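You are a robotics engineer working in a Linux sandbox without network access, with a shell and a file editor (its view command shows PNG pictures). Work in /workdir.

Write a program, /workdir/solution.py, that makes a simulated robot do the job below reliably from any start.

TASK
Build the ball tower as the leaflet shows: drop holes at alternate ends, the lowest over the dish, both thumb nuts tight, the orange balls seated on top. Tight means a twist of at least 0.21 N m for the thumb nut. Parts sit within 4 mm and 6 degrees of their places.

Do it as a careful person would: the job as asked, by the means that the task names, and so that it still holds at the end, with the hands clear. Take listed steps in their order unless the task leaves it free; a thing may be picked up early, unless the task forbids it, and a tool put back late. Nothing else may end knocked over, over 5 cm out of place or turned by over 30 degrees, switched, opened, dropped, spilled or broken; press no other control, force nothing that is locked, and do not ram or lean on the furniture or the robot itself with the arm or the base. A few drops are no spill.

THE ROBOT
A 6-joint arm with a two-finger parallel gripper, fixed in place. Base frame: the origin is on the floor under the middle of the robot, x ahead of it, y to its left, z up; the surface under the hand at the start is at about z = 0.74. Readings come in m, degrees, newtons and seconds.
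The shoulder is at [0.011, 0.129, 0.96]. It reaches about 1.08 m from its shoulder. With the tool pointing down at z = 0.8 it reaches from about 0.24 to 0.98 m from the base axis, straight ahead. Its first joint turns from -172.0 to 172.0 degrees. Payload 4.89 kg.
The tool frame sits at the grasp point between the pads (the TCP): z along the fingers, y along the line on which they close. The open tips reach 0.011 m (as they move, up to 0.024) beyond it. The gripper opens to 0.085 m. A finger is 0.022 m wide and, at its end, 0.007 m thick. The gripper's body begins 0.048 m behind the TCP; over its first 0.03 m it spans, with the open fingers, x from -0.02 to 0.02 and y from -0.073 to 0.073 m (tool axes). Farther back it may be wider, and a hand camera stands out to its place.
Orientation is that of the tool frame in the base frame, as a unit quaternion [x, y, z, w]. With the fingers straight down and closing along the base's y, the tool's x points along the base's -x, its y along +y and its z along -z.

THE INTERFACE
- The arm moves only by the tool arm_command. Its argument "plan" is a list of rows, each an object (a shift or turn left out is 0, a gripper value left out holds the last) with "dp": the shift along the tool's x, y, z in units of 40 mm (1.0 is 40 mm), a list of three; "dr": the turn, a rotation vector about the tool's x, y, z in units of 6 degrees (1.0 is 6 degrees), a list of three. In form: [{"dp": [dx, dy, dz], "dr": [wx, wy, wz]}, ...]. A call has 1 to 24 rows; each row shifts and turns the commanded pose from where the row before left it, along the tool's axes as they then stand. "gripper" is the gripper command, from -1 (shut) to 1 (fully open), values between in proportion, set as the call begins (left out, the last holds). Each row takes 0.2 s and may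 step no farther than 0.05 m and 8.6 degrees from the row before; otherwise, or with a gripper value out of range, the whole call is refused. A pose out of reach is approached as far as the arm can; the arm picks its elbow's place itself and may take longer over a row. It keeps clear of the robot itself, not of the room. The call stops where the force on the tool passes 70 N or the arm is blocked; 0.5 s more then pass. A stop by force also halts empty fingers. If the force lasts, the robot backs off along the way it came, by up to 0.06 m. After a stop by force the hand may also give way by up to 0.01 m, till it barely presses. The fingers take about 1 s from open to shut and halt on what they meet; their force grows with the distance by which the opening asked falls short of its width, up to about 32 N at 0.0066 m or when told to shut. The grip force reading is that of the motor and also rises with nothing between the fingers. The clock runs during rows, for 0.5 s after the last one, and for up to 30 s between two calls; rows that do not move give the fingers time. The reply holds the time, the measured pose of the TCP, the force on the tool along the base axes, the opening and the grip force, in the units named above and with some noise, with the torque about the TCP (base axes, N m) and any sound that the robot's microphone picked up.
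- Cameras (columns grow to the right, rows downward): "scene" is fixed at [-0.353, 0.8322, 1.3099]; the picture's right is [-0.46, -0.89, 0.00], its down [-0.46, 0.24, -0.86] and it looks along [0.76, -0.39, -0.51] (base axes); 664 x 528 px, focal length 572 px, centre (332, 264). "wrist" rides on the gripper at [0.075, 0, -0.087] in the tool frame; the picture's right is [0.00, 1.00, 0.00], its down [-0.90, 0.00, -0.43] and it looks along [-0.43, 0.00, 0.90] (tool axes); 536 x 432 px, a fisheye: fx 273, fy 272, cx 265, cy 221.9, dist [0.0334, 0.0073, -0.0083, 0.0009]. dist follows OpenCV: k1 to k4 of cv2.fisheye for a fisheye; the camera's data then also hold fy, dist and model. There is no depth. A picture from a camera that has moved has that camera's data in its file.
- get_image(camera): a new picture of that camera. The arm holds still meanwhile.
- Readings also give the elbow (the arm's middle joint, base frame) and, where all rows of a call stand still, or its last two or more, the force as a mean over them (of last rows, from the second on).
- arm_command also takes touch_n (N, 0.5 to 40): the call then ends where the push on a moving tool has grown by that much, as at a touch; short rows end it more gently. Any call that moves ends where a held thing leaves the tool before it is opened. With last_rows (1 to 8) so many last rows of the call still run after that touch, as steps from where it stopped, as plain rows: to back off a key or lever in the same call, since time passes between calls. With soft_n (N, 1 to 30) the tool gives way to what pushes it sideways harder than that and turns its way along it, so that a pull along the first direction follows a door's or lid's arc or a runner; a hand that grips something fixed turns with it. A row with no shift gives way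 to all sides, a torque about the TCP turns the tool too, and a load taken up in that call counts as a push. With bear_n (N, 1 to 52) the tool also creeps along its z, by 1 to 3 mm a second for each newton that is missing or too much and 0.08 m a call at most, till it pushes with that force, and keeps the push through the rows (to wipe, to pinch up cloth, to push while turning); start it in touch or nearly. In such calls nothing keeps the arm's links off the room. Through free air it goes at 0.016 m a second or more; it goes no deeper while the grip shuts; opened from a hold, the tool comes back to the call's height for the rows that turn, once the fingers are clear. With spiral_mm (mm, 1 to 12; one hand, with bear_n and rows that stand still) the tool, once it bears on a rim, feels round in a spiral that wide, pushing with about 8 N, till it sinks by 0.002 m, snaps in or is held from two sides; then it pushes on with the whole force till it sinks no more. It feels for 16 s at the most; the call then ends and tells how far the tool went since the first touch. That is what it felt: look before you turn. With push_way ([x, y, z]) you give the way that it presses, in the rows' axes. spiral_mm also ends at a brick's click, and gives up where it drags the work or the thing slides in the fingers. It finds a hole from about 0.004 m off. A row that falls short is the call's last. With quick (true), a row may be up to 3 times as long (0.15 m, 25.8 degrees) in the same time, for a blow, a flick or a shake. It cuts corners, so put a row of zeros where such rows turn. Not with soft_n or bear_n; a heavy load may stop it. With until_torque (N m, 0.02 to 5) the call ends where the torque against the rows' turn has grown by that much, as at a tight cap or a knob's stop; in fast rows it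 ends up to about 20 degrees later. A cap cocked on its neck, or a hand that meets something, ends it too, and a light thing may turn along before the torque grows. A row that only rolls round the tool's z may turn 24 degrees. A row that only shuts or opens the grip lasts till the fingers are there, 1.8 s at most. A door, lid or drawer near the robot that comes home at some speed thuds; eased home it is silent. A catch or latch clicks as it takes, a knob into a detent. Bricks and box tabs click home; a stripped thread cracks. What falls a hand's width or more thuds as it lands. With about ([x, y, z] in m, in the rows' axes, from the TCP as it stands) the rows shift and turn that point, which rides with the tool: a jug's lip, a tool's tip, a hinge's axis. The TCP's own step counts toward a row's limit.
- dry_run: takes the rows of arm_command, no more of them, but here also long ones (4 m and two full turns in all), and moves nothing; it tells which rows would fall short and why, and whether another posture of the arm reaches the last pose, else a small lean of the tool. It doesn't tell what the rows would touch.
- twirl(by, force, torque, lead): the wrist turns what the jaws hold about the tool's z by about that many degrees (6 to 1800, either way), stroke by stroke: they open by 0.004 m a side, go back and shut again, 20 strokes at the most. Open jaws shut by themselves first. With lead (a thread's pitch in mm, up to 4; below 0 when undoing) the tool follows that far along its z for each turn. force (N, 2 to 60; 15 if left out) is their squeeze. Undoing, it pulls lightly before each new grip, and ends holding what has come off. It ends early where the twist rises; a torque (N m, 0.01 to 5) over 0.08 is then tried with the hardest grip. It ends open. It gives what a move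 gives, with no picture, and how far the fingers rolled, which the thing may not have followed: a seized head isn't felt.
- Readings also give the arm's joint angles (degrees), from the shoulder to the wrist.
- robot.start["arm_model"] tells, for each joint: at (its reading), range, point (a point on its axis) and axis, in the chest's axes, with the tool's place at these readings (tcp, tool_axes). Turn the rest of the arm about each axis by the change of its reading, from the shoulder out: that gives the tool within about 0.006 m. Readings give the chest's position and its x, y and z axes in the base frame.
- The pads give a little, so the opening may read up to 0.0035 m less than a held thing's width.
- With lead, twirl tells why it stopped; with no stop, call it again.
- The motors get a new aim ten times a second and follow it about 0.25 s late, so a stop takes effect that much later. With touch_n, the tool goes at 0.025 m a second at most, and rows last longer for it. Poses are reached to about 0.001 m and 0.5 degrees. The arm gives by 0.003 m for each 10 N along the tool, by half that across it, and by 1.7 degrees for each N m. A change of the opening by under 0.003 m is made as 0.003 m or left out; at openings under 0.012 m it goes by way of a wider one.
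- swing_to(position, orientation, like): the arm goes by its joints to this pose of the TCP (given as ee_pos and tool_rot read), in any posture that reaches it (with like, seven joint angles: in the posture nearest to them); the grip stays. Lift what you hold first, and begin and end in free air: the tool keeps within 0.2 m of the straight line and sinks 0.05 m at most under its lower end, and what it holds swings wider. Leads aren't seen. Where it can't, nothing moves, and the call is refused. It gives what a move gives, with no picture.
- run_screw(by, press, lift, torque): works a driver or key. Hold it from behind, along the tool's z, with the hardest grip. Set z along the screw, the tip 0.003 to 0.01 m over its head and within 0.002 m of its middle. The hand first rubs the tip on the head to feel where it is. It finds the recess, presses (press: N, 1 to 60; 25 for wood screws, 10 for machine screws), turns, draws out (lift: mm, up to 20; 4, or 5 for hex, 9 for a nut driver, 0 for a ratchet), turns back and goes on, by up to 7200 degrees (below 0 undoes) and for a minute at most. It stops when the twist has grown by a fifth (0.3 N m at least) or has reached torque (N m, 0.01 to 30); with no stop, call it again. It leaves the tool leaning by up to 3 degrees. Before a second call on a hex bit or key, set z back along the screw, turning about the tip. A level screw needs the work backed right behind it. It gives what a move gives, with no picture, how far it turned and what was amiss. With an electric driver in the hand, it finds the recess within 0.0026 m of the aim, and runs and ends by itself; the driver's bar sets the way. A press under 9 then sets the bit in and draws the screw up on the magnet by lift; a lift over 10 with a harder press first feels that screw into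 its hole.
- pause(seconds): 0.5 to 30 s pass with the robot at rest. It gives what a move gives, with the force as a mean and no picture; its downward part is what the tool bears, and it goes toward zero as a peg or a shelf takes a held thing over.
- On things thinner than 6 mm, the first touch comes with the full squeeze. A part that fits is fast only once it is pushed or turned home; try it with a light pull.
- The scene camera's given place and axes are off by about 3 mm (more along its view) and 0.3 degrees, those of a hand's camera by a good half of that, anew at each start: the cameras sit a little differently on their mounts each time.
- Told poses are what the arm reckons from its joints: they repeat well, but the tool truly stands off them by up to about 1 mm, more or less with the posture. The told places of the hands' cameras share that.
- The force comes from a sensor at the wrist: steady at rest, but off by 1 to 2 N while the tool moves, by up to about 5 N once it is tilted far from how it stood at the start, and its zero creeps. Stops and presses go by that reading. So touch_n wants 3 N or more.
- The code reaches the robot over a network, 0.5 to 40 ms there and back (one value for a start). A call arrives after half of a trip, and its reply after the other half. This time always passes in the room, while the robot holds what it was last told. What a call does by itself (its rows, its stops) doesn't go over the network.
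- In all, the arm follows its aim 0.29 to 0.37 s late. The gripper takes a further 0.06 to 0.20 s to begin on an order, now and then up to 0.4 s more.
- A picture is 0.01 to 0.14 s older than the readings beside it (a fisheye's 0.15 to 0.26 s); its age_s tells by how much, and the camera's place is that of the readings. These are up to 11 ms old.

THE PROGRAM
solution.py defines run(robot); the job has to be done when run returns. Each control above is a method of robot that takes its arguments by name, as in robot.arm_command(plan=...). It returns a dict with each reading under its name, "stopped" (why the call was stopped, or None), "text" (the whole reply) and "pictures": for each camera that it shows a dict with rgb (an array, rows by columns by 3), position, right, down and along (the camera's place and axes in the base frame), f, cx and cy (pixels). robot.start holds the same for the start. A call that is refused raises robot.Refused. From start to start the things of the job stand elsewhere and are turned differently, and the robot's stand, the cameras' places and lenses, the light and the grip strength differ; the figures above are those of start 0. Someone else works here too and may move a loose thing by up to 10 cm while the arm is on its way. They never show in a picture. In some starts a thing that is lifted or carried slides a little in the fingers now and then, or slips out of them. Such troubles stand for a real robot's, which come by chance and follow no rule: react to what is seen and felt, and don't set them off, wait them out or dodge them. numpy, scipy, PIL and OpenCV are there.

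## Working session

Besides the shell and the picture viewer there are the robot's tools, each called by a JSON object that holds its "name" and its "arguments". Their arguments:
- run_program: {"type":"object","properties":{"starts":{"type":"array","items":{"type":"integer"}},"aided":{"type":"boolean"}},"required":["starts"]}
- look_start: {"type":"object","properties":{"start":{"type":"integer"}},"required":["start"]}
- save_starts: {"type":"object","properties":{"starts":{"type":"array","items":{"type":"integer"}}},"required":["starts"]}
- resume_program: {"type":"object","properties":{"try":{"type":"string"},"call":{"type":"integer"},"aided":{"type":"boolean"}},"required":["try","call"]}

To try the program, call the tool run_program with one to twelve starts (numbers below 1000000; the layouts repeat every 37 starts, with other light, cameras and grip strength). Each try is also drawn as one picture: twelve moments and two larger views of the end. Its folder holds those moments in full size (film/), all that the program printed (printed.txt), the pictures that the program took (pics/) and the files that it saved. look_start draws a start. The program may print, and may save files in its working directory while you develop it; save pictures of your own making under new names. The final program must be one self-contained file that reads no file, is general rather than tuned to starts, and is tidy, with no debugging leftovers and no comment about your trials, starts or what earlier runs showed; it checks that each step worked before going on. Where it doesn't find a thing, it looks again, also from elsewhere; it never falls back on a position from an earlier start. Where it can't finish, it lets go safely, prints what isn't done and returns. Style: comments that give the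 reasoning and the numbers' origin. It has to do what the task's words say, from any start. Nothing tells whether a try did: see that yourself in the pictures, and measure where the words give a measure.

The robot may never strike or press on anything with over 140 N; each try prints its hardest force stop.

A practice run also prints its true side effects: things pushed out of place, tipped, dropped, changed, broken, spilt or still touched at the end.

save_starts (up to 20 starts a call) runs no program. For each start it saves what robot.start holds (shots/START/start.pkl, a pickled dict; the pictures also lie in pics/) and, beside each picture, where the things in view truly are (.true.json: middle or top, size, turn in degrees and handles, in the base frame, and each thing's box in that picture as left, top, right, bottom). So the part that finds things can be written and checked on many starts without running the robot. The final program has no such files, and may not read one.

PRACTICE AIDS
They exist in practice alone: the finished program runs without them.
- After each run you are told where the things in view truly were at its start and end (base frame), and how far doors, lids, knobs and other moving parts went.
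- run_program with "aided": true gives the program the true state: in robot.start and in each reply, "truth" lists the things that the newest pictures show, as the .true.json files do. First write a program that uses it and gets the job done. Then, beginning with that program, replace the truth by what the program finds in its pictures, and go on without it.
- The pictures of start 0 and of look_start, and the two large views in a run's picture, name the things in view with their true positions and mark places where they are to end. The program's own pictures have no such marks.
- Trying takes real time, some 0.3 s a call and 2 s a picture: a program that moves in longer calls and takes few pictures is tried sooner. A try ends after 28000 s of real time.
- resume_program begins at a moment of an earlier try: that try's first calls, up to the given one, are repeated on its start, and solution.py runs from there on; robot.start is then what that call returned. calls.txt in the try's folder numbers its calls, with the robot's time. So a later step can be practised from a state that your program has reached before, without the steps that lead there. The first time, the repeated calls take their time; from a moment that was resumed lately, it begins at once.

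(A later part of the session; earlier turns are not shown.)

```bash
cd /workdir; cat src/g_build.py src/z_run.py
```

```text
# --------------------------------------------------------------------------------------
# The steps of the leaflet
# --------------------------------------------------------------------------------------

def leaflet_places():
    """Where each part belongs, in the base's own frame and in the leaflet's order."""
    level = BOXES["base"][2]
    places = [Part("dish", [DROP_X, 0, level])]
    for count, name in enumerate(RAMPS):
        places += [Part("spacer", [x, 0, level]) for x in (-ROD_X, ROD_X)]
        level += ROUND["spacer"][1]
        places.append(Part("ramp", [0, 0, level], turn([0, 0, 180 * count]), name))
        level += BOXES["ramp"][2]
    places.append(Part("bar", [0, 0, level]))
    level += BOXES["bar"][2]
    places += [Part("nut", [x, 0, level]) for x in (-ROD_X, ROD_X)]
    places += [Part("ball", [x, 0, level - 0.004]) for x in SEATS_X]
    return places + [Part("funnel", [FUNNEL_X, 0, level - 0.008])]


# How well a part's outline has to match for it to count as in its place.
SEEN = {"dish": 0.5, "spacer": 0.36, "ramp": 0.5, "bar": 0.5, "nut": 0.36, "ball": 0.4, "funnel": 0.52}


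def raised(place, height):
    """The same place, with the part's underside at this height above the floor."""
    return Part(place.kind, [*place.origin[:2], height - TABLE], place.frame, place.name)


class Builder(Worker):
    """Builds the tower. Places are parts given in the base's own frame, so they follow the base."""

    def target(self, place):
        return place.carried(self.bench.base.origin, self.bench.base.frame)

    def pose(self, place, up=0.0):
        """Where the hand has to be for the held part to be so far above its place."""
        point, frame = hand_pose(self.held, self.target(place))
        return point + up * UP, frame

    def height_over(self, place):
        return self.arm.p[2] - self.pose(place)[0][2]

    def fetch(self, place, rise):
        """Takes a part for this place. Gives the place, turned to suit the arm."""
        bench, targets = self.bench, turned_ways(self.target(place))

        def grip_for(part):
            return choose_grip(bench, part, firm_grips(part), lambda held, gap: bench.best_pose(held, targets, gap, rise)[1])

        for _ in range(7):
            parts = sorted(self.loose(place.name), key=lambda part: (part.lying, self.kin.polar(part.origin)[0]))
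            # One that has fallen onto the tower would be built in under the next level.
            parts = [part for part in parts if floor_under(part.centre, [bench.base]) > TABLE] or parts
            for part in parts:
                grip = grip_for(part)
                if grip:
                    self.take(part, grip)
                    return bench.best_pose(self.held, targets, grip.opening, rise)[0].in_tool(bench.base.origin, bench.base.frame)
            self.bring_near(parts, grip_for)
        raise Failed("the %s cannot be gripped so that it can be built in" % place.name)

    def sight(self, place, up):
        """Measures the held part and the tower in the same pictures, so that the camera's errors cancel."""
        views = []
        # A long part would hide the rods, so it is held to one side of them and then to the other.
        for aside in (0.045, -0.045) if place.kind in BOXES else (0,):
            point, frame = self.pose(place, up)
            if self.travel(point + aside * frame[:, 1], frame):
                view = self.look()
                views.append(view.without(self.fit_held(view).solid()))
        if not views:
            raise Mishap("there is no clear way to the tower with the %s" % place.name)
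        base = fit(self.bench.base, views)
        say(self, 'sight', base.match, (base.origin - self.bench.base.origin)[:2] * 1000, end=' ')
        if base.match < 0.47:
            raise Mishap("the base is not where it was")
        if place.kind in ("spacer", "ramp", "bar", "nut"):
            base.rods_only = True
            base = fit(base, views, ON_TABLE * [[0.03], [0.03], [0.01]], (2.5, 1.5, 1.5))
            say(self, base.match, end=' ')
            base.rods_only = False
        self.bench.base = base

    def settle(self, point, frame):
        """Puts the hand within 0.35 mm of a pose, or as near as it will go.

        The arm steps on a grid of 1 mm and 0.5 degrees. A short detour with the tool
        turned shifts that grid, so each return ends with another error.
        """
        arm = self.arm
        self.move(point, frame, step=0.011, still=2)
        for count in range(8):
            twist = turn_between(frame, arm.frame)[2] * (self.held.kind in BOXES)
            if np.hypot(*(arm.p - point)[:2]) + ROD_X * abs(np.radians(twist)) < 0.00035 + 0.00004 * count:
                break
            first, second = turn(3 * heading(137 * count)), turn(3 * heading(137 * count + 90))
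            arm.follow([point + 0.012 * UP, point + 0.012 * UP, point + 0.003 * UP, point],
                       [first @ frame, second @ frame, frame, frame], still=2)
        self.check_hold()
        say(self, 'settle', count, (arm.p - point)[:2] * 1000, twist, end=' ')

    def wriggle(self, down):
        """Presses the part down a little while its holes are drawn round and across the rods."""
        arm, steps = self.arm, np.arange(1, 17)
        points = arm.p + 0.001 * heading(45 * steps) * (steps < 16)[:, None] - down * np.minimum(1, steps / 8)[:, None] * UP
        twists = 0.5 * np.sin(np.radians(112.5 * steps)) * (self.held.kind in BOXES)
        arm.follow(points, turn(twists[:, None] * UP) @ arm.frame, still=2)
        self.check_hold()

    def ease(self, free_force):
        """Steps away from whatever presses on the part's side. The holes have 1 mm of play."""
        for _ in range(4):
            push = (self.arm.force - free_force) * [1, 1, 0]
            if np.linalg.norm(push) < 1.2:
                break
            self.move(self.arm.p + 0.001 * unit(push), still=3)
            say(self, 'ease', self.arm.force - free_force, end=' ')

    def lift_level(self):
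        """Lifts the part 3 mm off what it has caught on, and gives the height of that.

        Caught at one end, a part swings in the fingers, so it is levelled about its higher end.
        """
        arm = self.arm
        arm.wait(2)
        held = self.fit_held(self.look())
        caught = held.at(np.copysign(ROD_X, held.frame[2, 0]) * (held.kind in BOXES), 0, 0)
        spin = turn(np.degrees(np.cross(held.frame[:, 2], UP)))
        self.move(caught + spin @ (arm.p - caught) + 0.003 * UP, spin @ arm.frame, step=0.004, still=3)
        say(self, 'level', np.degrees(np.cross(held.frame[:, 2], UP)), (caught[2] - ROD_TOP) * 1000, end=' ')
        return caught[2]

    def work_down(self, place, mouth):
        """Lowers a part to its place, and frees it where it catches. False if it will not go in."""
        arm, seat = self.arm, self.target(place).origin[2]
        line, frame, free_force = arm.p, arm.frame, arm.force
        # Ledges are passed wriggling. Long parts always catch on the step below the thread, so it is one.
        ledges, catches = [THREAD_END] * (place.kind in BOXES), 0
        while catches < 7:
            # Rows drift by the error of the tool's axes, so the way is taken in stages of 40 mm.
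            height = seat + self.height_over(place)
            ahead = [ledge + 0.002 for ledge in ledges if height - 0.04 < ledge < height - 0.001]
            goal = max(ahead + [height - 0.04, seat - 0.003])
            arrived = self.move([*line[:2], arm.p[2] + goal - height], frame, step=0.004, touch_n=6, still=3)
            say(self, '\n   down', self.height_over(place) * 1000, arm.force - free_force, arrived, end=' ')
            if self.height_over(place) < 0.003:
                return True
            if arrived and np.hypot(*(arm.force - free_force)[:2]) > 1.2:
                self.ease(free_force)
                line = arm.p
            # Under more than a light load the rods only sway along with a wriggle.
            for _ in range(2 if ahead and arrived else 0):
                if (arm.force - free_force)[2] < 4:
                    self.wriggle(0.002)
            if not arrived or (arm.force - free_force)[2] > 4:
                catches += 1
                if self.lift_level() > mouth - 0.005:
                    if mouth in ledges:
                        break
                    ledges.append(mouth)
                self.ease(free_force)
                line, frame = arm.p, arm.frame
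        return False

    def thread(self, place, mouth=ROD_TOP):
        """Brings the held part down over the rods, or into a hole whose mouth is at this height."""
        arm, over = self.arm, raised(place, mouth)
        for offset in SEARCH:
            self.sight(over, 0.034)
            point, frame = self.pose(over, 0.005)
            self.settle(point + offset @ [np.cross(UP, frame[:, 1]), frame[:, 1]], frame)
            if self.work_down(place, mouth):
                return
            self.move([*arm.p[:2], point[2] + 0.03], step=0.005)
        raise Mishap("the %s does not go in" % place.name)

    def add_threaded(self, place):
        """A spacer, ramp or bar."""
        if place.kind == "spacer":
            # The palm would meet the rod's top, so a spacer slides the rest of the way by itself.
            place = raised(place, ROD_TOP - 0.062)
        rise = ROD_TOP - self.target(place).origin[2] + 0.025
        self.thread(self.fetch(place, rise))
        self.let_go(rise)

    def add_funnel(self, place):
        self.thread(self.fetch(place, 0.045), TABLE + self.bench.base.stack)
        self.let_go(0.045)

    def add_loose(self, place):
        """The dish or a ball: lowered till it rests."""
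        rise = max(0.04, ROD_TOP + 0.02 - self.target(place).origin[2])
        place = self.fetch(place, rise)
        self.sight(place, rise)
        self.move(*self.pose(place, 0.016), step=0.005, touch_n=7, still=2)
        self.move(*self.pose(place, -0.006), step=0.002, touch_n=3.5, still=2)
        say(self, 'rest', self.height_over(place) * 1000)
        self.let_go(rise)

    def add_nut(self, place):
        """The nut slides over the rod's tip down to the thread, and is twirled from there."""
        arm = self.arm
        self.thread(self.fetch(raised(place, THREAD_START), 0.018))
        # The pads centre the nut one way; the other way it is where it was last seen in them.
        nut = Part("nut", [*(arm.p + self.held.centre[0] * arm.frame[:, 0])[:2], THREAD_START])
        self.held = None
        arm.wait(3, gap=self.grip.opening)
        self.tighten(place, nut)

    def tighten(self, place, nut):
        """Twirls a nut that is on its rod till it is tight. The open fingers are round it or above it."""
        arm = self.arm
        # Twirling turns about the tool's axis, so that has to be the rod's.
        grip = Grip(nut, nut.origin, hand_frame(bearing(arm.frame[:, 0])), self.grip.width, 0.005, self.grip.opening)
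        self.move(grip.point, grip.frame, step=0.005, touch_n=7, still=2)
        seated = grip.point[2] + self.target(place).origin[2] - nut.origin[2]
        # The pads slip at about 0.3 N m, so the last tries ask for little more than is needed.
        for torque in (0.26, 0.26, 0.26, 0.26, 0.225, 0.225):
            lead = np.clip((arm.p[2] - seated) * 1000 / 3, 0.01, PITCH)
            arm.note(self.robot.twirl(by=1080, force=30, torque=torque, lead=float(lead)))
            say(self, '\n  twirl', arm.reply["fingers rolled"], (arm.p[2] - seated) * 1000, arm.stopped, end=' ')
            if arm.stopped:
                break
        tight = "torque asked" in (arm.stopped or "")
        self.let_go(0.04)
        if not tight:
            raise Mishap("a thumb nut does not come tight")

    def finish_nut(self, place, views):
        """Tightens a nut that these pictures show on its rod. False if there is none."""
        heights = np.linspace(self.target(place).origin[2], THREAD_START, 4)
        nut = max((self.seen_at(raised(place, height), views) for height in heights), key=lambda nut: nut.match)
        say(self, 'on rod', nut.match, nut.origin[2] * 1000)
        if nut.match < SEEN["nut"]:
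            return False
        nut.origin[:2] = self.target(place).origin[:2]
        self.grip = choose_grip(self.bench, nut, firm_grips(nut), lambda held, gap: 0)
        if self.grip is None:
            raise Failed("the hand cannot get at a thumb nut on its rod")
        self.go(self.grip.point + 0.04 * UP, self.grip.frame, gap=self.grip.opening)
        self.tighten(place, nut)
        return self.is_seated(place, [self.look()])

    def seen_at(self, place, views):
        """The part of this place as the pictures show it. If it is not within 3.5 mm, it does not match."""
        target = self.target(place)
        target.shape = "nut on rod" if place.kind == "nut" else place.kind
        seen = fit(target, views)
        say(self, '%.2f/%.1f' % (seen.match, np.linalg.norm(seen.origin - target.origin) * 1000), end=' ')
        seen.match *= np.linalg.norm(seen.origin - target.origin) < 0.0035
        return seen

    def is_seated(self, place, views):
        """Whether any of these pictures shows the part in its place."""
        say(self, '\n SEATED', place.name, end=' ')
        seated = any(self.seen_at(place, [view]).match > SEEN[place.kind] for view in views)
        say(self, '')
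        return seated

    def add(self, place):
        {"spacer": self.add_threaded, "ramp": self.add_threaded, "bar": self.add_threaded,
         "nut": self.add_nut, "funnel": self.add_funnel}.get(place.kind, self.add_loose)(place)
        if not self.is_seated(place, [self.look()]):
            raise Mishap("the %s is not to be seen in its place" % place.name)

    def bring_base_in(self):
        """Nuts are twirled with the hand upright, which it cannot be beyond 0.865 m. So a base that
        stands too far off is drawn nearer, by less than the 5 cm that things may move."""
        arm, bench, base = self.arm, self.bench, self.bench.base

        def far_rod(tower):
            return max(self.kin.polar(tower.at(x, 0, 0))[0] for x in (-ROD_X, ROD_X))

        def margin(change):
            edges = np.vstack([base.moved(t * change).at(base_outline(UP)[:, :3]) for t in (0.5, 1)])
            return bench.margin(edges, [part.solid() for part in bench.things]).min()

        if far_rod(base) < 0.866 or base.built:
            return
        azimuth = self.kin.polar(base.origin)[1]
        changes = [np.append(-pull * heading(azimuth + skew), [0, 0, spin])
                   for pull in (0.03, 0.037, 0.044) for skew in range(-40, 41, 10) for spin in range(-20, 21, 5)]
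        change = min(changes, key=lambda change: far_rod(base.moved(change)) + abs(change[5]) / 1000
                     + 10 * max(0, 0.004 - margin(change)))
        say(self, 'base', change * [1000, 1000, 1, 1, 1, 1], margin(change), far_rod(base.moved(change)))
        goal = base.moved(change)
        others = [part.solid() for part in bench.things]
        grip = choose_grip(bench, base, firm_grips(base),
                           lambda held, gap: bench.trouble(*hand_poses(held, [goal]), gap, 0.12, others + goal.solids())[0])
        if grip is None:
            raise Failed("the base stands too far off, and the hand cannot get at it")
        self.go(grip.point + 0.12 * UP, grip.frame, gap=OPEN)
        bench.base = fit(base, [self.look()])
        point, frame = hand_pose(grip.held, bench.base)
        if bench.base.match < 0.4 or not self.move(point, frame, step=0.005, touch_n=7):
            raise Mishap("the base is not where it was")
        arm.wait(4, gap=grip.width - 0.007)
        self.move(*hand_pose(grip.held, goal), step=0.004, still=2)
        arm.wait(4, gap=OPEN)
        self.move(arm.p + 0.12 * UP, step=0.015, still=3)
        bench.base = goal
        self.find_base()
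        say(self, 'base', bench.base.match, (bench.base.origin - goal.origin) * 1000)

    def get_clear(self):
        """Straight up: off the rods, or away from the things on the table."""
        arm, base = self.arm, self.bench.base
        if not self.held:
            arm.wait(3, gap=max(arm.gap, self.grip.opening if self.grip else 0))
        by_tower = base and np.hypot(*(arm.p - base.origin)[:2]) < 0.14
        arm.line([*arm.p[:2], max(arm.p[2], ROD_TOP + 0.06 if by_tower else TABLE + 0.1)], step=0.01, still=2)

    def empty_hand(self):
        """Puts the held part down upright if that can be done, else as it was found."""
        if self.held:
            part = self.held.carried(self.arm.p, self.arm.frame)
            for tilt in (0, self.grip.part.tilt):
                spots = [way for spot in itertools.islice(self.bench.free_spots(part, tilt), 10) for way in turned_ways(spot)]
                if spots and self.bench.best_pose(self.held, spots, self.grip.opening, HOVER)[1] < np.inf:
                    return self.put_down(spots)
            raise Failed("there is no room to put the %s down" % part.name)

    def recover(self, place):
        """Gets the hand clear and empty and looks at the bench anew. True if the part is in place after all."""
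        bench, spot = self.bench, self.arm.p
        self.get_clear()
        views = self.find_base()
        self.empty_hand()
        self.review(views + self.views_round(spot))
        bench.things = [part for part in bench.things if np.linalg.norm(part.origin - self.target(place).origin) > 0.004]
        if sum(part.kind == place.kind for part in bench.things + bench.base.built) == KIT[place.kind]:
            return False
        return self.finish_nut(place, views) if place.kind == "nut" else self.is_seated(place, views)

    def build_in(self, place):
        for attempt in range(8):
            try:
                if not (attempt and self.recover(place)):
                    self.bring_base_in()
                    self.add(place)
                self.bench.base.built.append(place)
                return
            except Mishap as mishap:
                print("Trying again, since %s." % mishap)
                say(self, "MISHAP")
        raise Failed("the %s could not be built in" % place.name)

    def missing(self):
        """The places of the leaflet that are still to be filled."""
        built = self.bench.base.built if self.bench.base else []
        return [place for place in leaflet_places() if not any(np.allclose(place.origin, done.origin) for done in built)]

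    def build(self):
        for _ in range(3):
            for place in self.missing():
                self.build_in(place)
            # What only rests on top may have been brushed off since it was put there.
            views, base = self.find_base(), self.bench.base
            base.built = [place for place in base.built if place.kind not in ("ball", "funnel") or self.is_seated(place, views)]
            if not self.missing():
                return
        raise Failed("a part does not stay on top of the tower")

    def withdraw(self):
        """Puts down what is still in the fingers, and takes the hand up and away."""
        for _ in range(3):
            try:
                self.get_clear()
                self.empty_hand()
                self.go(self.kin.at(0.45, self.kin.polar(self.arm.p)[1], TRAVEL + 0.06), self.arm.frame)
                return
            except (Failed, self.robot.Refused):
                continue


def run(robot):
    builder = Builder(robot)
    try:
        builder.survey()
        builder.build()
        outcome = "The tower is built."
    except (Failed, robot.Refused) as reason:
        outcome = "Stopped: %s. Not built in: %s." % (reason, ", ".join(place.name for place in builder.missing()))
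    builder.withdraw()
    print(outcome)
```

```bash
cd /workdir; cat t/dev.py t/e9.py t/e13.py; cat mock.py; cat lg.sh log.sh final.sh; ls runs | tail -30
```

```text
import pickle,glob,time,os
np.set_printoptions(legacy='1.25',precision=2,suppress=True,linewidth=200)
def loaded(robot,cls=Worker):
    """dev only: a worker with the saved survey of this start"""
    s=int(os.getcwd().split('start')[1].split('_')[0]); f=sorted(glob.glob('/workdir/runs/0[014][812]_start%d/log.pkl'%s))[-1]
    w=cls(robot); m,L=pickle.load(open(f.replace('log.pkl','found.pkl'),'rb')); L0=pickle.load(open(f,'rb'))[0]; w.mount=Mount(*L0[0][1:4]); w.mount.set(m)
    F=[Part(k,o,fr,n) for k,o,fr,n,_ in L]; w.bench.base=Tower([p for p in F if p.kind=='base'][0]); w.bench.things=[p for p in F if p.kind!='base']
    V=[View(pic,p,gap,w.mount) for tag,pic,p,Fr,gap in L0 if tag in 'sb']; w.bench.note_clutter(V)
    w.arm.line([*w.arm.p[:2], TRAVEL]); return logged(w)
def dump(p): return p and (p.kind,p.origin,p.frame,p.name)
def state(w):
    b=w.bench; return dict(held=dump(w.held),base=dump(b.base),built=b.base and len(b.base.built),things=[dump(p) for p in b.things],mount=(w.mount.error,w.mount.told_place,w.mount.told_axes),
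        grip=w.grip and dict(w.grip.__dict__,held=dump(w.grip.held),part=None),calls=w.robot.n,truth=w.robot.truth)
class Counted:
    def __init__(s,r): s.r=r; s.n=0; s.truth=None; s.start=r.start; s.Refused=r.Refused
    def __getattr__(s,k):
        f=getattr(s.r,k)
        def g(**a):
            r=f(**a); s.n+=1; s.truth=r.get('truth')
            for l in r['text'].split('\n'):
                if l.startswith(('heard','the ')) and not (l=='heard: thud' and 'gripper' in a and a['gripper']>-.5): print('[%s]'%l[:50],end=' ')
            return r
        return g
def logged(w):
    w.nv=0; look=w.look; w.robot=w.arm.robot=Counted(w.robot)
    def lk(*a,**k):
        v=look(*a,**k); d=dict(v.data); d['rgb']=cv2.imencode('.png',d['rgb'])[1]
        pickle.dump((d,v.tcp,v.frame,w.arm.gap,state(w)),open('view%03d.pkl'%w.nv,'wb')); w.nv+=1
        if w.bench.map is not None and not os.path.exists('map.pkl'):
            b=w.bench; pickle.dump((b.map.corner,b.map.cell,b.map.height,np.float32(b.room_map),b.table_spots),open('map.pkl','wb'))
        return v
    w.look=lk; return w
def restore(w,folder,i):
    """dev only: the worker's knowledge as it was at picture i of a run"""
    st=pickle.load(open(folder+'/view%03d.pkl'%i,'rb'))[4]; b=w.bench; P=lambda d: d and Part(*d)
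    w.mount.told_place,w.mount.told_axes=st['mount'][1:]; w.mount.set(st['mount'][0])
    b.base=Tower(P(st['base'])); b.base.built=leaflet_places()[:st['built']]; b.things=[P(d) for d in st['things']]; w.held=P(st['held'])
    if st['grip']: w.grip=Grip.__new__(Grip); w.grip.__dict__.update(st['grip']); w.grip.held=P(w.grip.held)
    b.map=TopView.__new__(TopView); b.map.supports=(); b.map.corner,b.map.cell,b.map.height,b.room_map,b.table_spots=pickle.load(open(folder+'/map.pkl','rb')); return w
def say(w,*a,end='\n'):
    print(*[round(float(x),2) if isinstance(x,float) else x for x in a],end=end if end!='\n' else ' | t%.0f c%d v%d\n'%(w.arm.reply['time_s'],w.robot.n,w.nv-1))
class Again:
    """dev only: a robot whose start has the arm model also after a resume"""
    def __init__(s,robot):
        n=int(os.getcwd().split('start')[1].split('_')[0]); s.r=robot; s0=pickle.load(open('/workdir/shots/%d/start.pkl'%(n%37),'rb'))
        s.start={**s0,**robot.start,'pictures':s0['pictures']}
    def __getattr__(s,k): return getattr(s.r,k)

def run(robot):
    w=logged(Builder(robot)); t0=time.process_time()
    try:
        w.survey(); say(w,'survey',w.mount.error*[1e3,1e3,1e3,1,1,1],' '.join('%s%s%d'%(p.name[:3],'L'*int(p.lying),100*p.match) for p in w.bench.things))
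        w.build(); res='DONE'
    except Failed as e:
        res='FAILED %s'%e; say(w,res); w.look()
    w.withdraw()
    print(' '*3000); print(res,'cpu %.0f'%(time.process_time()-t0))

def run(robot):
    """dev: after practice drops: survey, forget the dropped kinds, then fetch and put down each"""
    s=int(os.getcwd().split('start')[1].split('_')[0]); names=eval(open('/workdir/resume.txt').read())[s]
    w=logged(Builder(Again(robot))); b=w.bench; t0=time.process_time(); res='DONE'
    s0=pickle.load(open('/workdir/shots/%d/start.pkl'%(s%37),'rb')); p=robot.get_image(camera='wrist')['pictures']['wrist']; w.mount=Mount(p,w.arm.p,w.arm.frame)
    w.arm.wait(4,gap=OPEN); w.survey(); say(w,'survey',' '.join('%s%s%d'%(p.name[:3],'L'*int(p.lying),100*p.match) for p in b.things))
    b.things=[p for p in b.things if p.name not in names]
    for name in names:
        place=[p for p in leaflet_places() if p.name==name][0]
        for _ in range(4):
            try:
                if _: w.recover(place)
                w.fetch(place,0.045); say(w,'FETCHED',name); w.empty_hand(); break
            except Mishap as e: say(w,'MISHAP',e)
            except Failed as e: say(w,'FAILED',e); w.look(); break
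    print(' '*3000); print(res,'cpu %.0f'%(time.process_time()-t0))
"""Planning only: an ideal robot and ideal eyes, on saved surveys."""
import sys,time,off,bt
from off import *
class Refused(Exception): pass
class Fake:
    Refused=Refused
    def __init__(s,st):
        s.start=st; s.kin=Kinematics(st); s.p=np.array(st['ee_pos']); s.F=Rotation.from_quat(st['tool_rot']).as_matrix(); s.gap=.085; s.t=0; s.w=None; s.worst=(1,1); s.n=0; s.q=None; s.notes=[]
    def reply(s,stopped=None):
        q=s.q if s.q is not None else s.kin.joints(s.p,s.F)[0]; s.n+=1
        return {'ee_pos':s.p.copy(),'tool_rot':Rotation.from_matrix(s.F).as_quat(),'joint angles':np.insert(q,2,0),'finger_gap':max(s.gap,s.w.grip.width) if s.w.grip else s.gap,'stopped':stopped,'contact_force':[0,0,0],'torque':[0,0,0],'time_s':s.t,'fingers rolled':1080,'grasp_force':0}
    def arm_command(s,plan,gripper=None,**k):
        if gripper is not None: s.gap=(gripper+1)/2*.085
        Q=[]
        for r in plan:
            dp=np.array(r.get('dp',[0,0,0]))*.04; dr=np.array(r.get('dr',[0,0,0]))*6
            if np.linalg.norm(dp)>.05 or np.linalg.norm(dr)>8.6: s.notes.append('REFUSED')
            s.p=s.p+s.F@dp; s.F=s.F@turn(dr); s.t+=.2; q=s.kin.joints(s.p,s.F)[0]
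            if np.isnan(q[0]): s.notes.append('short@'+s.w.now)
            else: s.q=q; Q.append(q)
        s.t+=.5
        if Q:
            h,a=clearance(s.kin,np.array(Q),hand_balls(max(s.gap,s.w.grip.width if s.w.grip else 0)),s.w.bench.base.solids()[:2]+[p.solid() for p in s.w.bench.things if p.kind=='leaflet'])
            if min(h.min(),a.min())<.002: s.notes.append('near %.0f/%.0f@%s'%(h.min()*1000,a.min()*1000,s.w.now))
        return s.reply()
    def twirl(s,**k): s.t+=150; s.p=s.p-.007*UP; return s.reply('the torque asked for')
class V:
    def without(s,p): return s
    glare=None
def same(part,*a,**k):
    r=part.moved(np.zeros(6)); r.match=1; return r
def play(s,verbose=False):
    Vs,F=survey_data(s); st=pickle.load(open(f'shots/{s%37}/start.pkl','rb')); r=Fake(st); w=Builder(r); r.w=w; r.low=[]; w.now='start'
    w.bench.base=Tower([p for p in F if p.kind=='base'][0]); w.bench.things=[p for p in F if p.kind!='base']; w.bench.note_clutter(Vs)
    def look():
        v=V(); v.tcp,v.frame=w.arm.p,w.arm.frame; return v
    w.look=look; w.find_base=lambda: w.views_of_base(); keep=bt.fit,bt.refit,bt.find; bt.fit=bt.refit=same; bt.find=lambda *a,**k:[]
    def say(w,*a,**k):
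        if a[0]=='low': r.low.append(a[1:])
        if a[0] in('base','\nMISHAP'): r.notes.append(' '.join(map(str,a)))
    bt.say=say
    take=w.take; add=w.add
    def t(part,grip):
        z=grip.frame[:,2]; lean=np.degrees(np.arcsin(grip.frame[2,0])); side=np.degrees(np.arcsin(grip.frame[2,1]))
        if verbose or abs(lean)>20 or abs(side)>1 or part.lying: r.notes.append('%s%s(%.0f,%.0f%s)'%(part.name[:4],'L'*int(part.lying),lean,side,'W'*int(grip.width<.01)))
        take(part,grip)
    def a(place): w.now=place.name[:4]; add(place)
    pd=w.put_down
    def p(*a): r.notes.append('down'); pd(*a)
    w.take,w.add,w.put_down=t,a,p; t0=time.time(); w.arm.line([*w.arm.p[:2],TRAVEL])
    try: w.build(); res='ok'
    except Failed as e: res='FAILED '+str(e)
    finally: bt.fit,bt.refit,bt.find=keep
    notes=[n for i,n in enumerate(r.notes) if n not in r.notes[max(0,i-1):i]]
    print(s,'L%d'%(s%37),res,'%.0fs cpu%.0f'%(r.t,time.time()-t0),'low %d mean %d rest %d max %d'%(len(r.low),*np.mean(r.low,0),np.max(r.low,0)[1]),*notes,flush=True); return w
if __name__=='__main__':
    for s in (map(int,sys.argv[1:]) if sys.argv[1:] else sorted(allsurveys(),key=lambda s:s%37)): play(s)
#!/bin/bash
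# only the eventful lines of a run
./log.sh $1 0 400 2000 | python3 -c "
import sys,re
n=int('${2:-420}')
for l in sys.stdin:
    big=[m for m in re.findall(r'held [\d.]+ \[([^\]]*)\]',l) if max(abs(float(x)) for x in m.split())>2.2]
    if re.search(r'MISHAP|FAILED|heard|missing|gone|level|put|\[the|on rod|base \[|DONE',l) or big:
        l=re.sub(r'held ([\d.]+) \[([^\]]*)\] \[([^\]]*)\]',lambda m:m.group(0) if max(abs(float(x)) for x in (m.group(2)+' '+m.group(3)).split())>2.2 else 'h'+m.group(1),l)
        l=re.sub(r' down [-\d.]+ \[[^\]]*\](?! STOP)','',l); l=re.sub(r'settle \d \[[^\]]*\] [-\d.]+','st',l); l=re.sub(r'array|ease \[[^\]]*\]','',l)
        print(re.sub(' +',' ',l.rstrip())[:n])
"
#!/bin/bash
# compact log of a run folder
python3 - "$@" <<'P'
import sys,re,glob
t=open(sorted(glob.glob('/workdir/runs/%s*/printed.txt'%sys.argv[1]),key=len)[0]).read()
t=re.sub(r'[ \t]+',' ',t); t=re.sub(r'\[ ','[',t); t=re.sub(r' \]',']',t); t=re.sub(r'\n ?(down|twirl|SEATED)',r' \1',t); t=t.replace(' True','').replace('False','STOP')
t=re.sub(r'(-?\d+\.\d)\d(?=[ \]])',lambda m:m.group(0) if 0<=float(m.group(0))<1 and 0 else m.group(0),t)
t=re.sub(r'\[([^\[\]a-z]*)\]',lambda m:'['+' '.join('%.1f'%float(x) if not re.fullmatch(r'-?\d+\.',x) else x[:-1] for x in m.group(1).split()).replace('-0.0','0').replace('0.0','0')+']' if 'SEATED' not in t[max(0,m.start()-16):m.start()] and ',' not in m.group(1) else m.group(0),t)
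L=[l for l in t.split('\n') if l.strip()]
a,b=(int(sys.argv[2]) if len(sys.argv)>2 else 0),(int(sys.argv[3]) if len(sys.argv)>3 else None)
for i,l in list(enumerate(L))[a:b]: print(i,l[:int(sys.argv[4]) if len(sys.argv)>4 else 900])
P
#!/bin/bash
# the finished program: the sources without the say() lines
cd /workdir; cat src/[a-z]_*.py | grep -v '^ *say(self' > solution.py; python3 -m py_compile solution.py && python3 -m pyflakes solution.py; grep -n 'say(' solution.py; wc -l solution.py
039_start44
040_start39
041_start51
041_start54
041_start55
041_start56
041_start62
041_start63
041_start64
041_start65
041_start66
041_start68
041_start69
041_start84
042_start70
042_start71
042_start72
042_start73
043_start0
043_start41
043_start60
043_start64
043_start71
043_start8
044_start71
045_start41
046_start71
047_start0
048_start39
049_start44
```

```bash
cd /workdir; cut -c1-260 runs/048_start39/printed.txt | head -90
```

```text
survey lea93 boa83 yel92 red92 blu89 gre79 nut90 nut74 bal87 spa90 spa90 spa90 spa89 spa88 spa86 spa86 spa86 | t352 c36 v16
missing bar 1 [(array([162.16, 999.74, 754.  ]), 66, 0.35, 0), (array([112.95, 947.03, 754.  ]), 66, 0.35, 0)] | t400 c63 v29
inspect bar [162.16 999.74 754.  ] 66 0.35 4 -> (array([ 161.61, 1000.17,  754.  ]), 66, 0.19) | t433 c73 v33
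inspect bar [112.95 947.03 754.  ] 66 0.35 4 -> (array([113.2 , 949.01, 754.  ]), 66, 0.23) | t463 c84 v37
missing dish 1 [(array([592.93, 376.49, 748.  ]), 180, 0.56, 15), (array([-122.04, 1036.6 ,  748.  ]), 180, 0.48, 7), (array([1150.85,   46.82,  763.5 ]), 90, 0.46, 0)] | t463 c84 v37
inspect dish [592.93 376.49 748.  ] 180 0.56 4 -> (array([592.41, 374.4 , 754.92]), 155, 0.32) | t499 c96 v41
inspect dish [-122.04 1036.6   748.  ] 180 0.48 3 -> (array([-120.66, 1034.5 ,  748.  ]), 180, 0.2) | t526 c106 v44
inspect dish [1150.85   46.82  763.5 ] 90 0.46 4 -> (array([1153.26,   42.03,  763.5 ]), 90, 0.07) | t558 c118 v48
missing funnel 1 [(array([-115.46, 1050.57,  754.  ]), 180, 0.45, 6), (array([592.6 , 372.65, 754.  ]), 180, 0.39, 14), (array([885.5, 955.8, 766. ]), 90, 0.43, 0)] | t558 c118 v48
inspect funnel [-115.46 1050.57  754.  ] 180 0.45 3 -> (array([-119.28, 1055.41,  766.  ]), 90, 0.14) | t590 c128 v51
inspect funnel [592.6  372.65 754.  ] 180 0.39 4 -> (array([592.13, 372.78, 754.  ]), 180, 0.24) | t621 c139 v55
missing ball 2 [(array([319.68, 532.32, 749.5 ]), 0, 0.86, 92)] | t621 c139 v55
inspect ball [319.68 532.32 749.5 ] 0 0.86 4 -> (array([319.64, 532.01, 749.5 ]), 0, 0.63) | t677 c159 v59
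missing dish 1 [(array([592.93, 376.49, 748.  ]), 180, 0.56, 15), (array([-122.04, 1036.6 ,  748.  ]), 180, 0.48, 7), (array([875.6 , 989.14, 748.  ]), 0, 0.47, 0)] | t677 c159 v59
inspect dish [592.93 376.49 748.  ] 180 0.56 4 -> (array([591.67, 374.18, 753.92]), 175, 0.33) | t710 c171 v63
inspect dish [-122.04 1036.6   748.  ] 180 0.48 3 -> (array([-121.4 , 1036.37,  763.5 ]), 90, 0.21) | t735 c181 v66
missing funnel 1 [(array([-115.46, 1050.57,  754.  ]), 180, 0.45, 6), (array([592.6 , 372.65, 754.  ]), 180, 0.39, 14), (array([885.5, 955.8, 766. ]), 90, 0.43, 0)] | t735 c181 v66
inspect funnel [-115.46 1050.57  754.  ] 180 0.45 3 -> (array([-108.9 , 1050.52,  759.37]), 53, 0.15) | t756 c188 v69
inspect funnel [592.6  372.65 754.  ] 180 0.39 4 -> (array([591.97, 372.87, 754.  ]), 180, 0.26) | t787 c199 v73
missing ball 1 [(array([606.59, 278.49, 762.3 ]), 0, 0.67, 64)] | t787 c199 v73
inspect ball [606.59 278.49 762.3 ] 0 0.67 4 -> (array([607.07, 277.98, 762.3 ]), 0, 0.4) | t820 c210 v77
missing bar 1 [(array([169.86, 993.44, 754.  ]), 66, 0.37, 0)] | t890 c266 v104
inspect bar [169.86 993.44 754.  ] 66 0.37 4 -> (array([168.76, 993.09, 754.  ]), -66, 0.19) | t921 c275 v108
missing dish 1 [(array([592.95, 376.4 , 748.  ]), 0, 0.59, 15), (array([ 819.76, 1024.29,  763.5 ]), 90, 0.56, 18), (array([552.21, 361.26, 748.  ]), 180, 0.46, 16)] | t921 c275 v108
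inspect dish [592.95 376.4  748.  ] 0 0.59 4 -> (array([591.97, 375.02, 754.02]), 164, 0.34) | t958 c287 v112
inspect dish [552.21 361.26 748.  ] 180 0.46 4 -> (array([553.22, 360.03, 748.  ]), 180, 0.23) | t981 c296 v116
missing funnel 1 [(array([556.04, 358.91, 754.  ]), 180, 0.6, 16), (array([ 808.3 , 1027.88,  766.  ]), 90, 0.44, 14), (array([591.58, 373.05, 754.  ]), 180, 0.37, 14)] | t981 c296 v116
inspect funnel [556.04 358.91 754.  ] 180 0.6 4 -> (array([556.02, 358.65, 754.  ]), 180, 0.52) | t1010 c305 v120
missing ball 1 [] | t1010 c305 v120
missing dish 1 [(array([592.95, 376.4 , 748.  ]), 0, 0.59, 15), (array([ 819.76, 1024.29,  763.5 ]), 90, 0.56, 18), (array([-120.06, 1035.4 ,  748.  ]), 180, 0.4, 8)] | t1010 c305 v120
inspect dish [592.95 376.4  748.  ] 0 0.59 4 -> (array([591.91, 374.97, 754.24]), 162, 0.35) | t1049 c317 v124
inspect dish [-120.06 1035.4   748.  ] 180 0.4 3 -> (array([-120.2 , 1034.54,  748.  ]), 180, 0.21) | t1074 c327 v127
missing ball 1 [(array([607.38, 278.65, 762.3 ]), 0, 0.77, 64)] | t1074 c327 v127
inspect ball [607.38 278.65 762.3 ] 0 0.77 4 -> (array([606.98, 277.97, 762.3 ]), 0, 0.4) | t1108 c338 v131
take funnel 180 [52.  0.] 0.47 [0.05 0.36] gap 51.6 19.1 held 0.51 [-0.02  0.41 -0.05] [-0.   -0.74 -0.02] put -0.17 | t1151 c355 v133
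missing bar 1 [(array([170.02, 999.48, 754.  ]), 180, 0.39, 0)] | t1165 c364 v136
inspect bar [170.02 999.48 754.  ] 180 0.39 4 -> (array([164.31, 994.86, 754.  ]), 66, 0.17) | t1189 c373 v140
missing dish 1 [(array([605.8, 378.5, 748. ]), 0, 0.94, 11), (array([494.81, 532.87, 748.  ]), 180, 0.54, 106), (array([242.69, 922.53, 748.  ]), 180, 0.42, 0)] | t1189 c373 v140
inspect dish [605.8 378.5 748. ] 0 0.94 4 -> (array([606.02, 378.29, 748.  ]), 0, 0.74) | t1223 c385 v144
missing funnel 1 [(array([496.34, 536.32, 759.37]), 53, 0.71, 105), (array([681.2 , 988.97, 754.  ]), 180, 0.46, 0), (array([772.87, 903.02, 754.  ]), 180, 0.39, 0)] | t1223 c385 v144
inspect funnel [496.34 536.32 759.37] 53 0.71 4 -> (array([496.48, 536.38, 759.37]), 53, 0.59) | t1255 c396 v148
missing ball 1 [(array([231.89, 771.66, 749.5 ]), 0, 0.44, 71)] | t1255 c396 v148
inspect ball [231.89 771.66 749.5 ] 0 0.44 4 -> (array([235.16, 769.05, 749.5 ]), 0, 0.13) | t1287 c408 v152
missing ball 1 [(array([231.89, 771.66, 749.5 ]), 0, 0.44, 71)] | t1287 c408 v152
inspect ball [231.89 771.66 749.5 ] 0 0.44 4 -> (array([235.21, 769.05, 749.5 ]), 0, 0.14) | t1310 c417 v156
FAILED the funnel lies where the hand cannot get at it | t1310 c417 v156
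take dish 0 [12.  0.] 0.77 [-0.21  0.22] gap 47.6 21.8 held 0.52 [ 0.07  0.48 -0.66] [-0.06 -1.2  -0.01] FETCHED dish | t1332 c427 v159
put 0.51 | t1348 c434 v159
take ball 0 [0. 0.] 0.79 [-0.13  0.58] gap 18.8 16.9 held 0.74 [-0.07  0.35  0.  ] [-0.03 -0.02  0.  ] FETCHED ball | t1370 c445 v161
low 110 0 put -0.4 | t1380 c450 v161
missing bar 1 [(array([316.9 , 686.47, 767.72]), 158, 0.67, 91), (array([112.2 , 944.83, 754.  ]), 66, 0.36, 0)] | t1421 c479 v174
inspect bar [316.9  686.47 767.72] 158 0.67 4 -> (array([316.9 , 686.19, 767.72]), 158, 0.72) | t1451 c488 v178
missing ball 1 [] | t1451 c488 v178
missing ball 1 [(array([606.74, 278.57, 762.3 ]), 0, 0.69, 64)] | t1451 c488 v178
inspect ball [606.74 278.57 762.3 ] 0 0.69 4 -> (array([607.16, 277.9 , 762.3 ]), 0, 0.36) | t1486 c499 v182
take bar 158 [38. -3.] 0.7 [-0.15  0.01] gap 36.8 19.3 held 0.7 [ 0.45  1.37 -0.52] [-0.72  0.15  0.24] put -3.17 | t1523 c513 v184
swung stopped in row 13: the held thing left the tool; the commanded pose is now the measured one [-0.5  0.3  1.1] 25.6 LOST at [0.15 0.76 0.89] MISHAP the bar is not in the fingers | t1528 c515 v184
missing bar 1 [(array([114.16, 946.98, 754.  ]), 66, 0.45, 0), (array([169.38, 990.46, 754.  ]), -66, 0.4, 0)] | t1562 c533 v191
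inspect bar [114.16 946.98 754.  ] 66 0.45 4 -> (array([114.29, 949.36, 754.  ]), 66, 0.24) | t1594 c542 v195
inspect bar [169.38 990.46 754.  ] -66 0.4 4 -> (array([168.31, 992.  , 754.  ]), -66, 0.2) | t1624 c553 v199
missing ball 1 [] | t1624 c553 v199
missing ball 1 [] | t1624 c553 v199

 SEATED bar 0.20/0.7 0.13/0.3 0.20/0.5 0.17/1.0  | t1624 c553 v199
missing bar 1 [(array([207.2 , 808.38, 757.94]), 90, 0.6, 28), (array([219.85, 792.66, 758.  ]), -90, 0.5, 48), (array([163.53, 998.14, 754.  ]), -66, 0.35, 0)] | t1669 c581 v212
inspect bar [207.2  808.38 757.94] 90 0.6 4 -> (array([207.34, 808.19, 758.  ]), -90, 0.62) | t1700 c590 v216
missing ball 1 [] | t1700 c590 v216
missing ball 1 [(array([606.71, 278.72, 762.3 ]), 0, 0.67, 64)] | t1700 c590 v216
inspect ball [606.71 278.72 762.3 ] 0 0.67 4 -> (array([607.01, 278.17, 762.3 ]), 0, 0.37) | t1735 c601 v220
take bar -90 [0. 0.] 0.9 [-0.41  0.35] MISHAP the fingers came down on something beside the bar | t1756 c606 v221
missing bar 1 [(array([116.7 , 934.43, 754.  ]), -66, 0.37, 2), (array([163.77, 987.33, 754.  ]), 66, 0.35, 0)] | t1792 c624 v228
inspect bar [116.7  934.43 754.  ] -66 0.37 4 -> (array([117.01, 934.84, 754.  ]), 66, 0.22) | t1823 c633 v232
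inspect bar [163.77 987.33 754.  ] 66 0.35 4 -> (array([170.22, 996.8 , 754.  ]), 180, 0.19) | t1853 c644 v236
missing ball 1 [] | t1853 c644 v236
missing ball 1 [] | t1853 c644 v236

 SEATED bar 0.14/0.7 0.13/0.2 0.20/0.6 0.17/1.0  | t1853 c644 v236
missing bar 1 [(array([ 161.55, 1000.06,  754.  ]), 66, 0.36, 0), (array([112.32, 947.09, 754.  ]), 66, 0.36, 0)] | t1898 c672 v249
inspect bar [ 161.55 1000.06  754.  ] 66 0.36 4 -> (array([ 161.73, 1000.02,  754.  ]), -66, 0.17) | t1931 c682 v253
inspect bar [112.32 947.09 754.  ] 66 0.36 4 -> (array([112.52, 948.67, 754.  ]), -66, 0.23) | t1961 c693 v257
missing ball 1 [(array([711.97, 971.93, 749.5 ]), 0, 0.38, 0)] | t1961 c693 v257
missing ball 1 [(array([606.79, 278.7 , 762.3 ]), 0, 0.69, 64), (array([711.97, 971.93, 749.5 ]), 0, 0.38, 0)] | t1961 c693 v257
inspect ball [606.79 278.7  762.3 ] 0 0.69 4 -> (array([607.07, 278.05, 762.3 ]), 0, 0.36) | t1996 c704 v261
missing bar 1 [(array([274.68, 881.9 , 758.41]), 89, 0.56, 30), (array([159.53, 984.17, 754.  ]), 66, 0.36, 0)] | t2066 c760 v288
inspect bar [274.68 881.9  758.41] 89 0.56 4 -> (array([274.34, 882.17, 758.  ]), -90, 0.66) | t2097 c769 v292
missing ball 1 [] | t2097 c769 v292
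missing ball 1 [] | t2097 c769 v292
take bar -90 [0. 0.] 0.81 [-0.11  0.34] gap 8.0 22.3 held 0.77 [ 0.4   0.44 -0.32] [-0.3  -0.43  0.25] put 0.72 | t2144 c783 v294
missing bar 1 [(array([588.55, 502.95, 754.  ]), 180, 0.86, 106), (array([370.94, 378.67, 777.04]), -98, 0.6, 156)] | t2155 c791 v297
inspect bar [588.55 502.95 754.  ] 180 0.86 4 -> (array([588.44, 502.86, 754.  ]), 180, 0.79) | t2182 c801 v301
```

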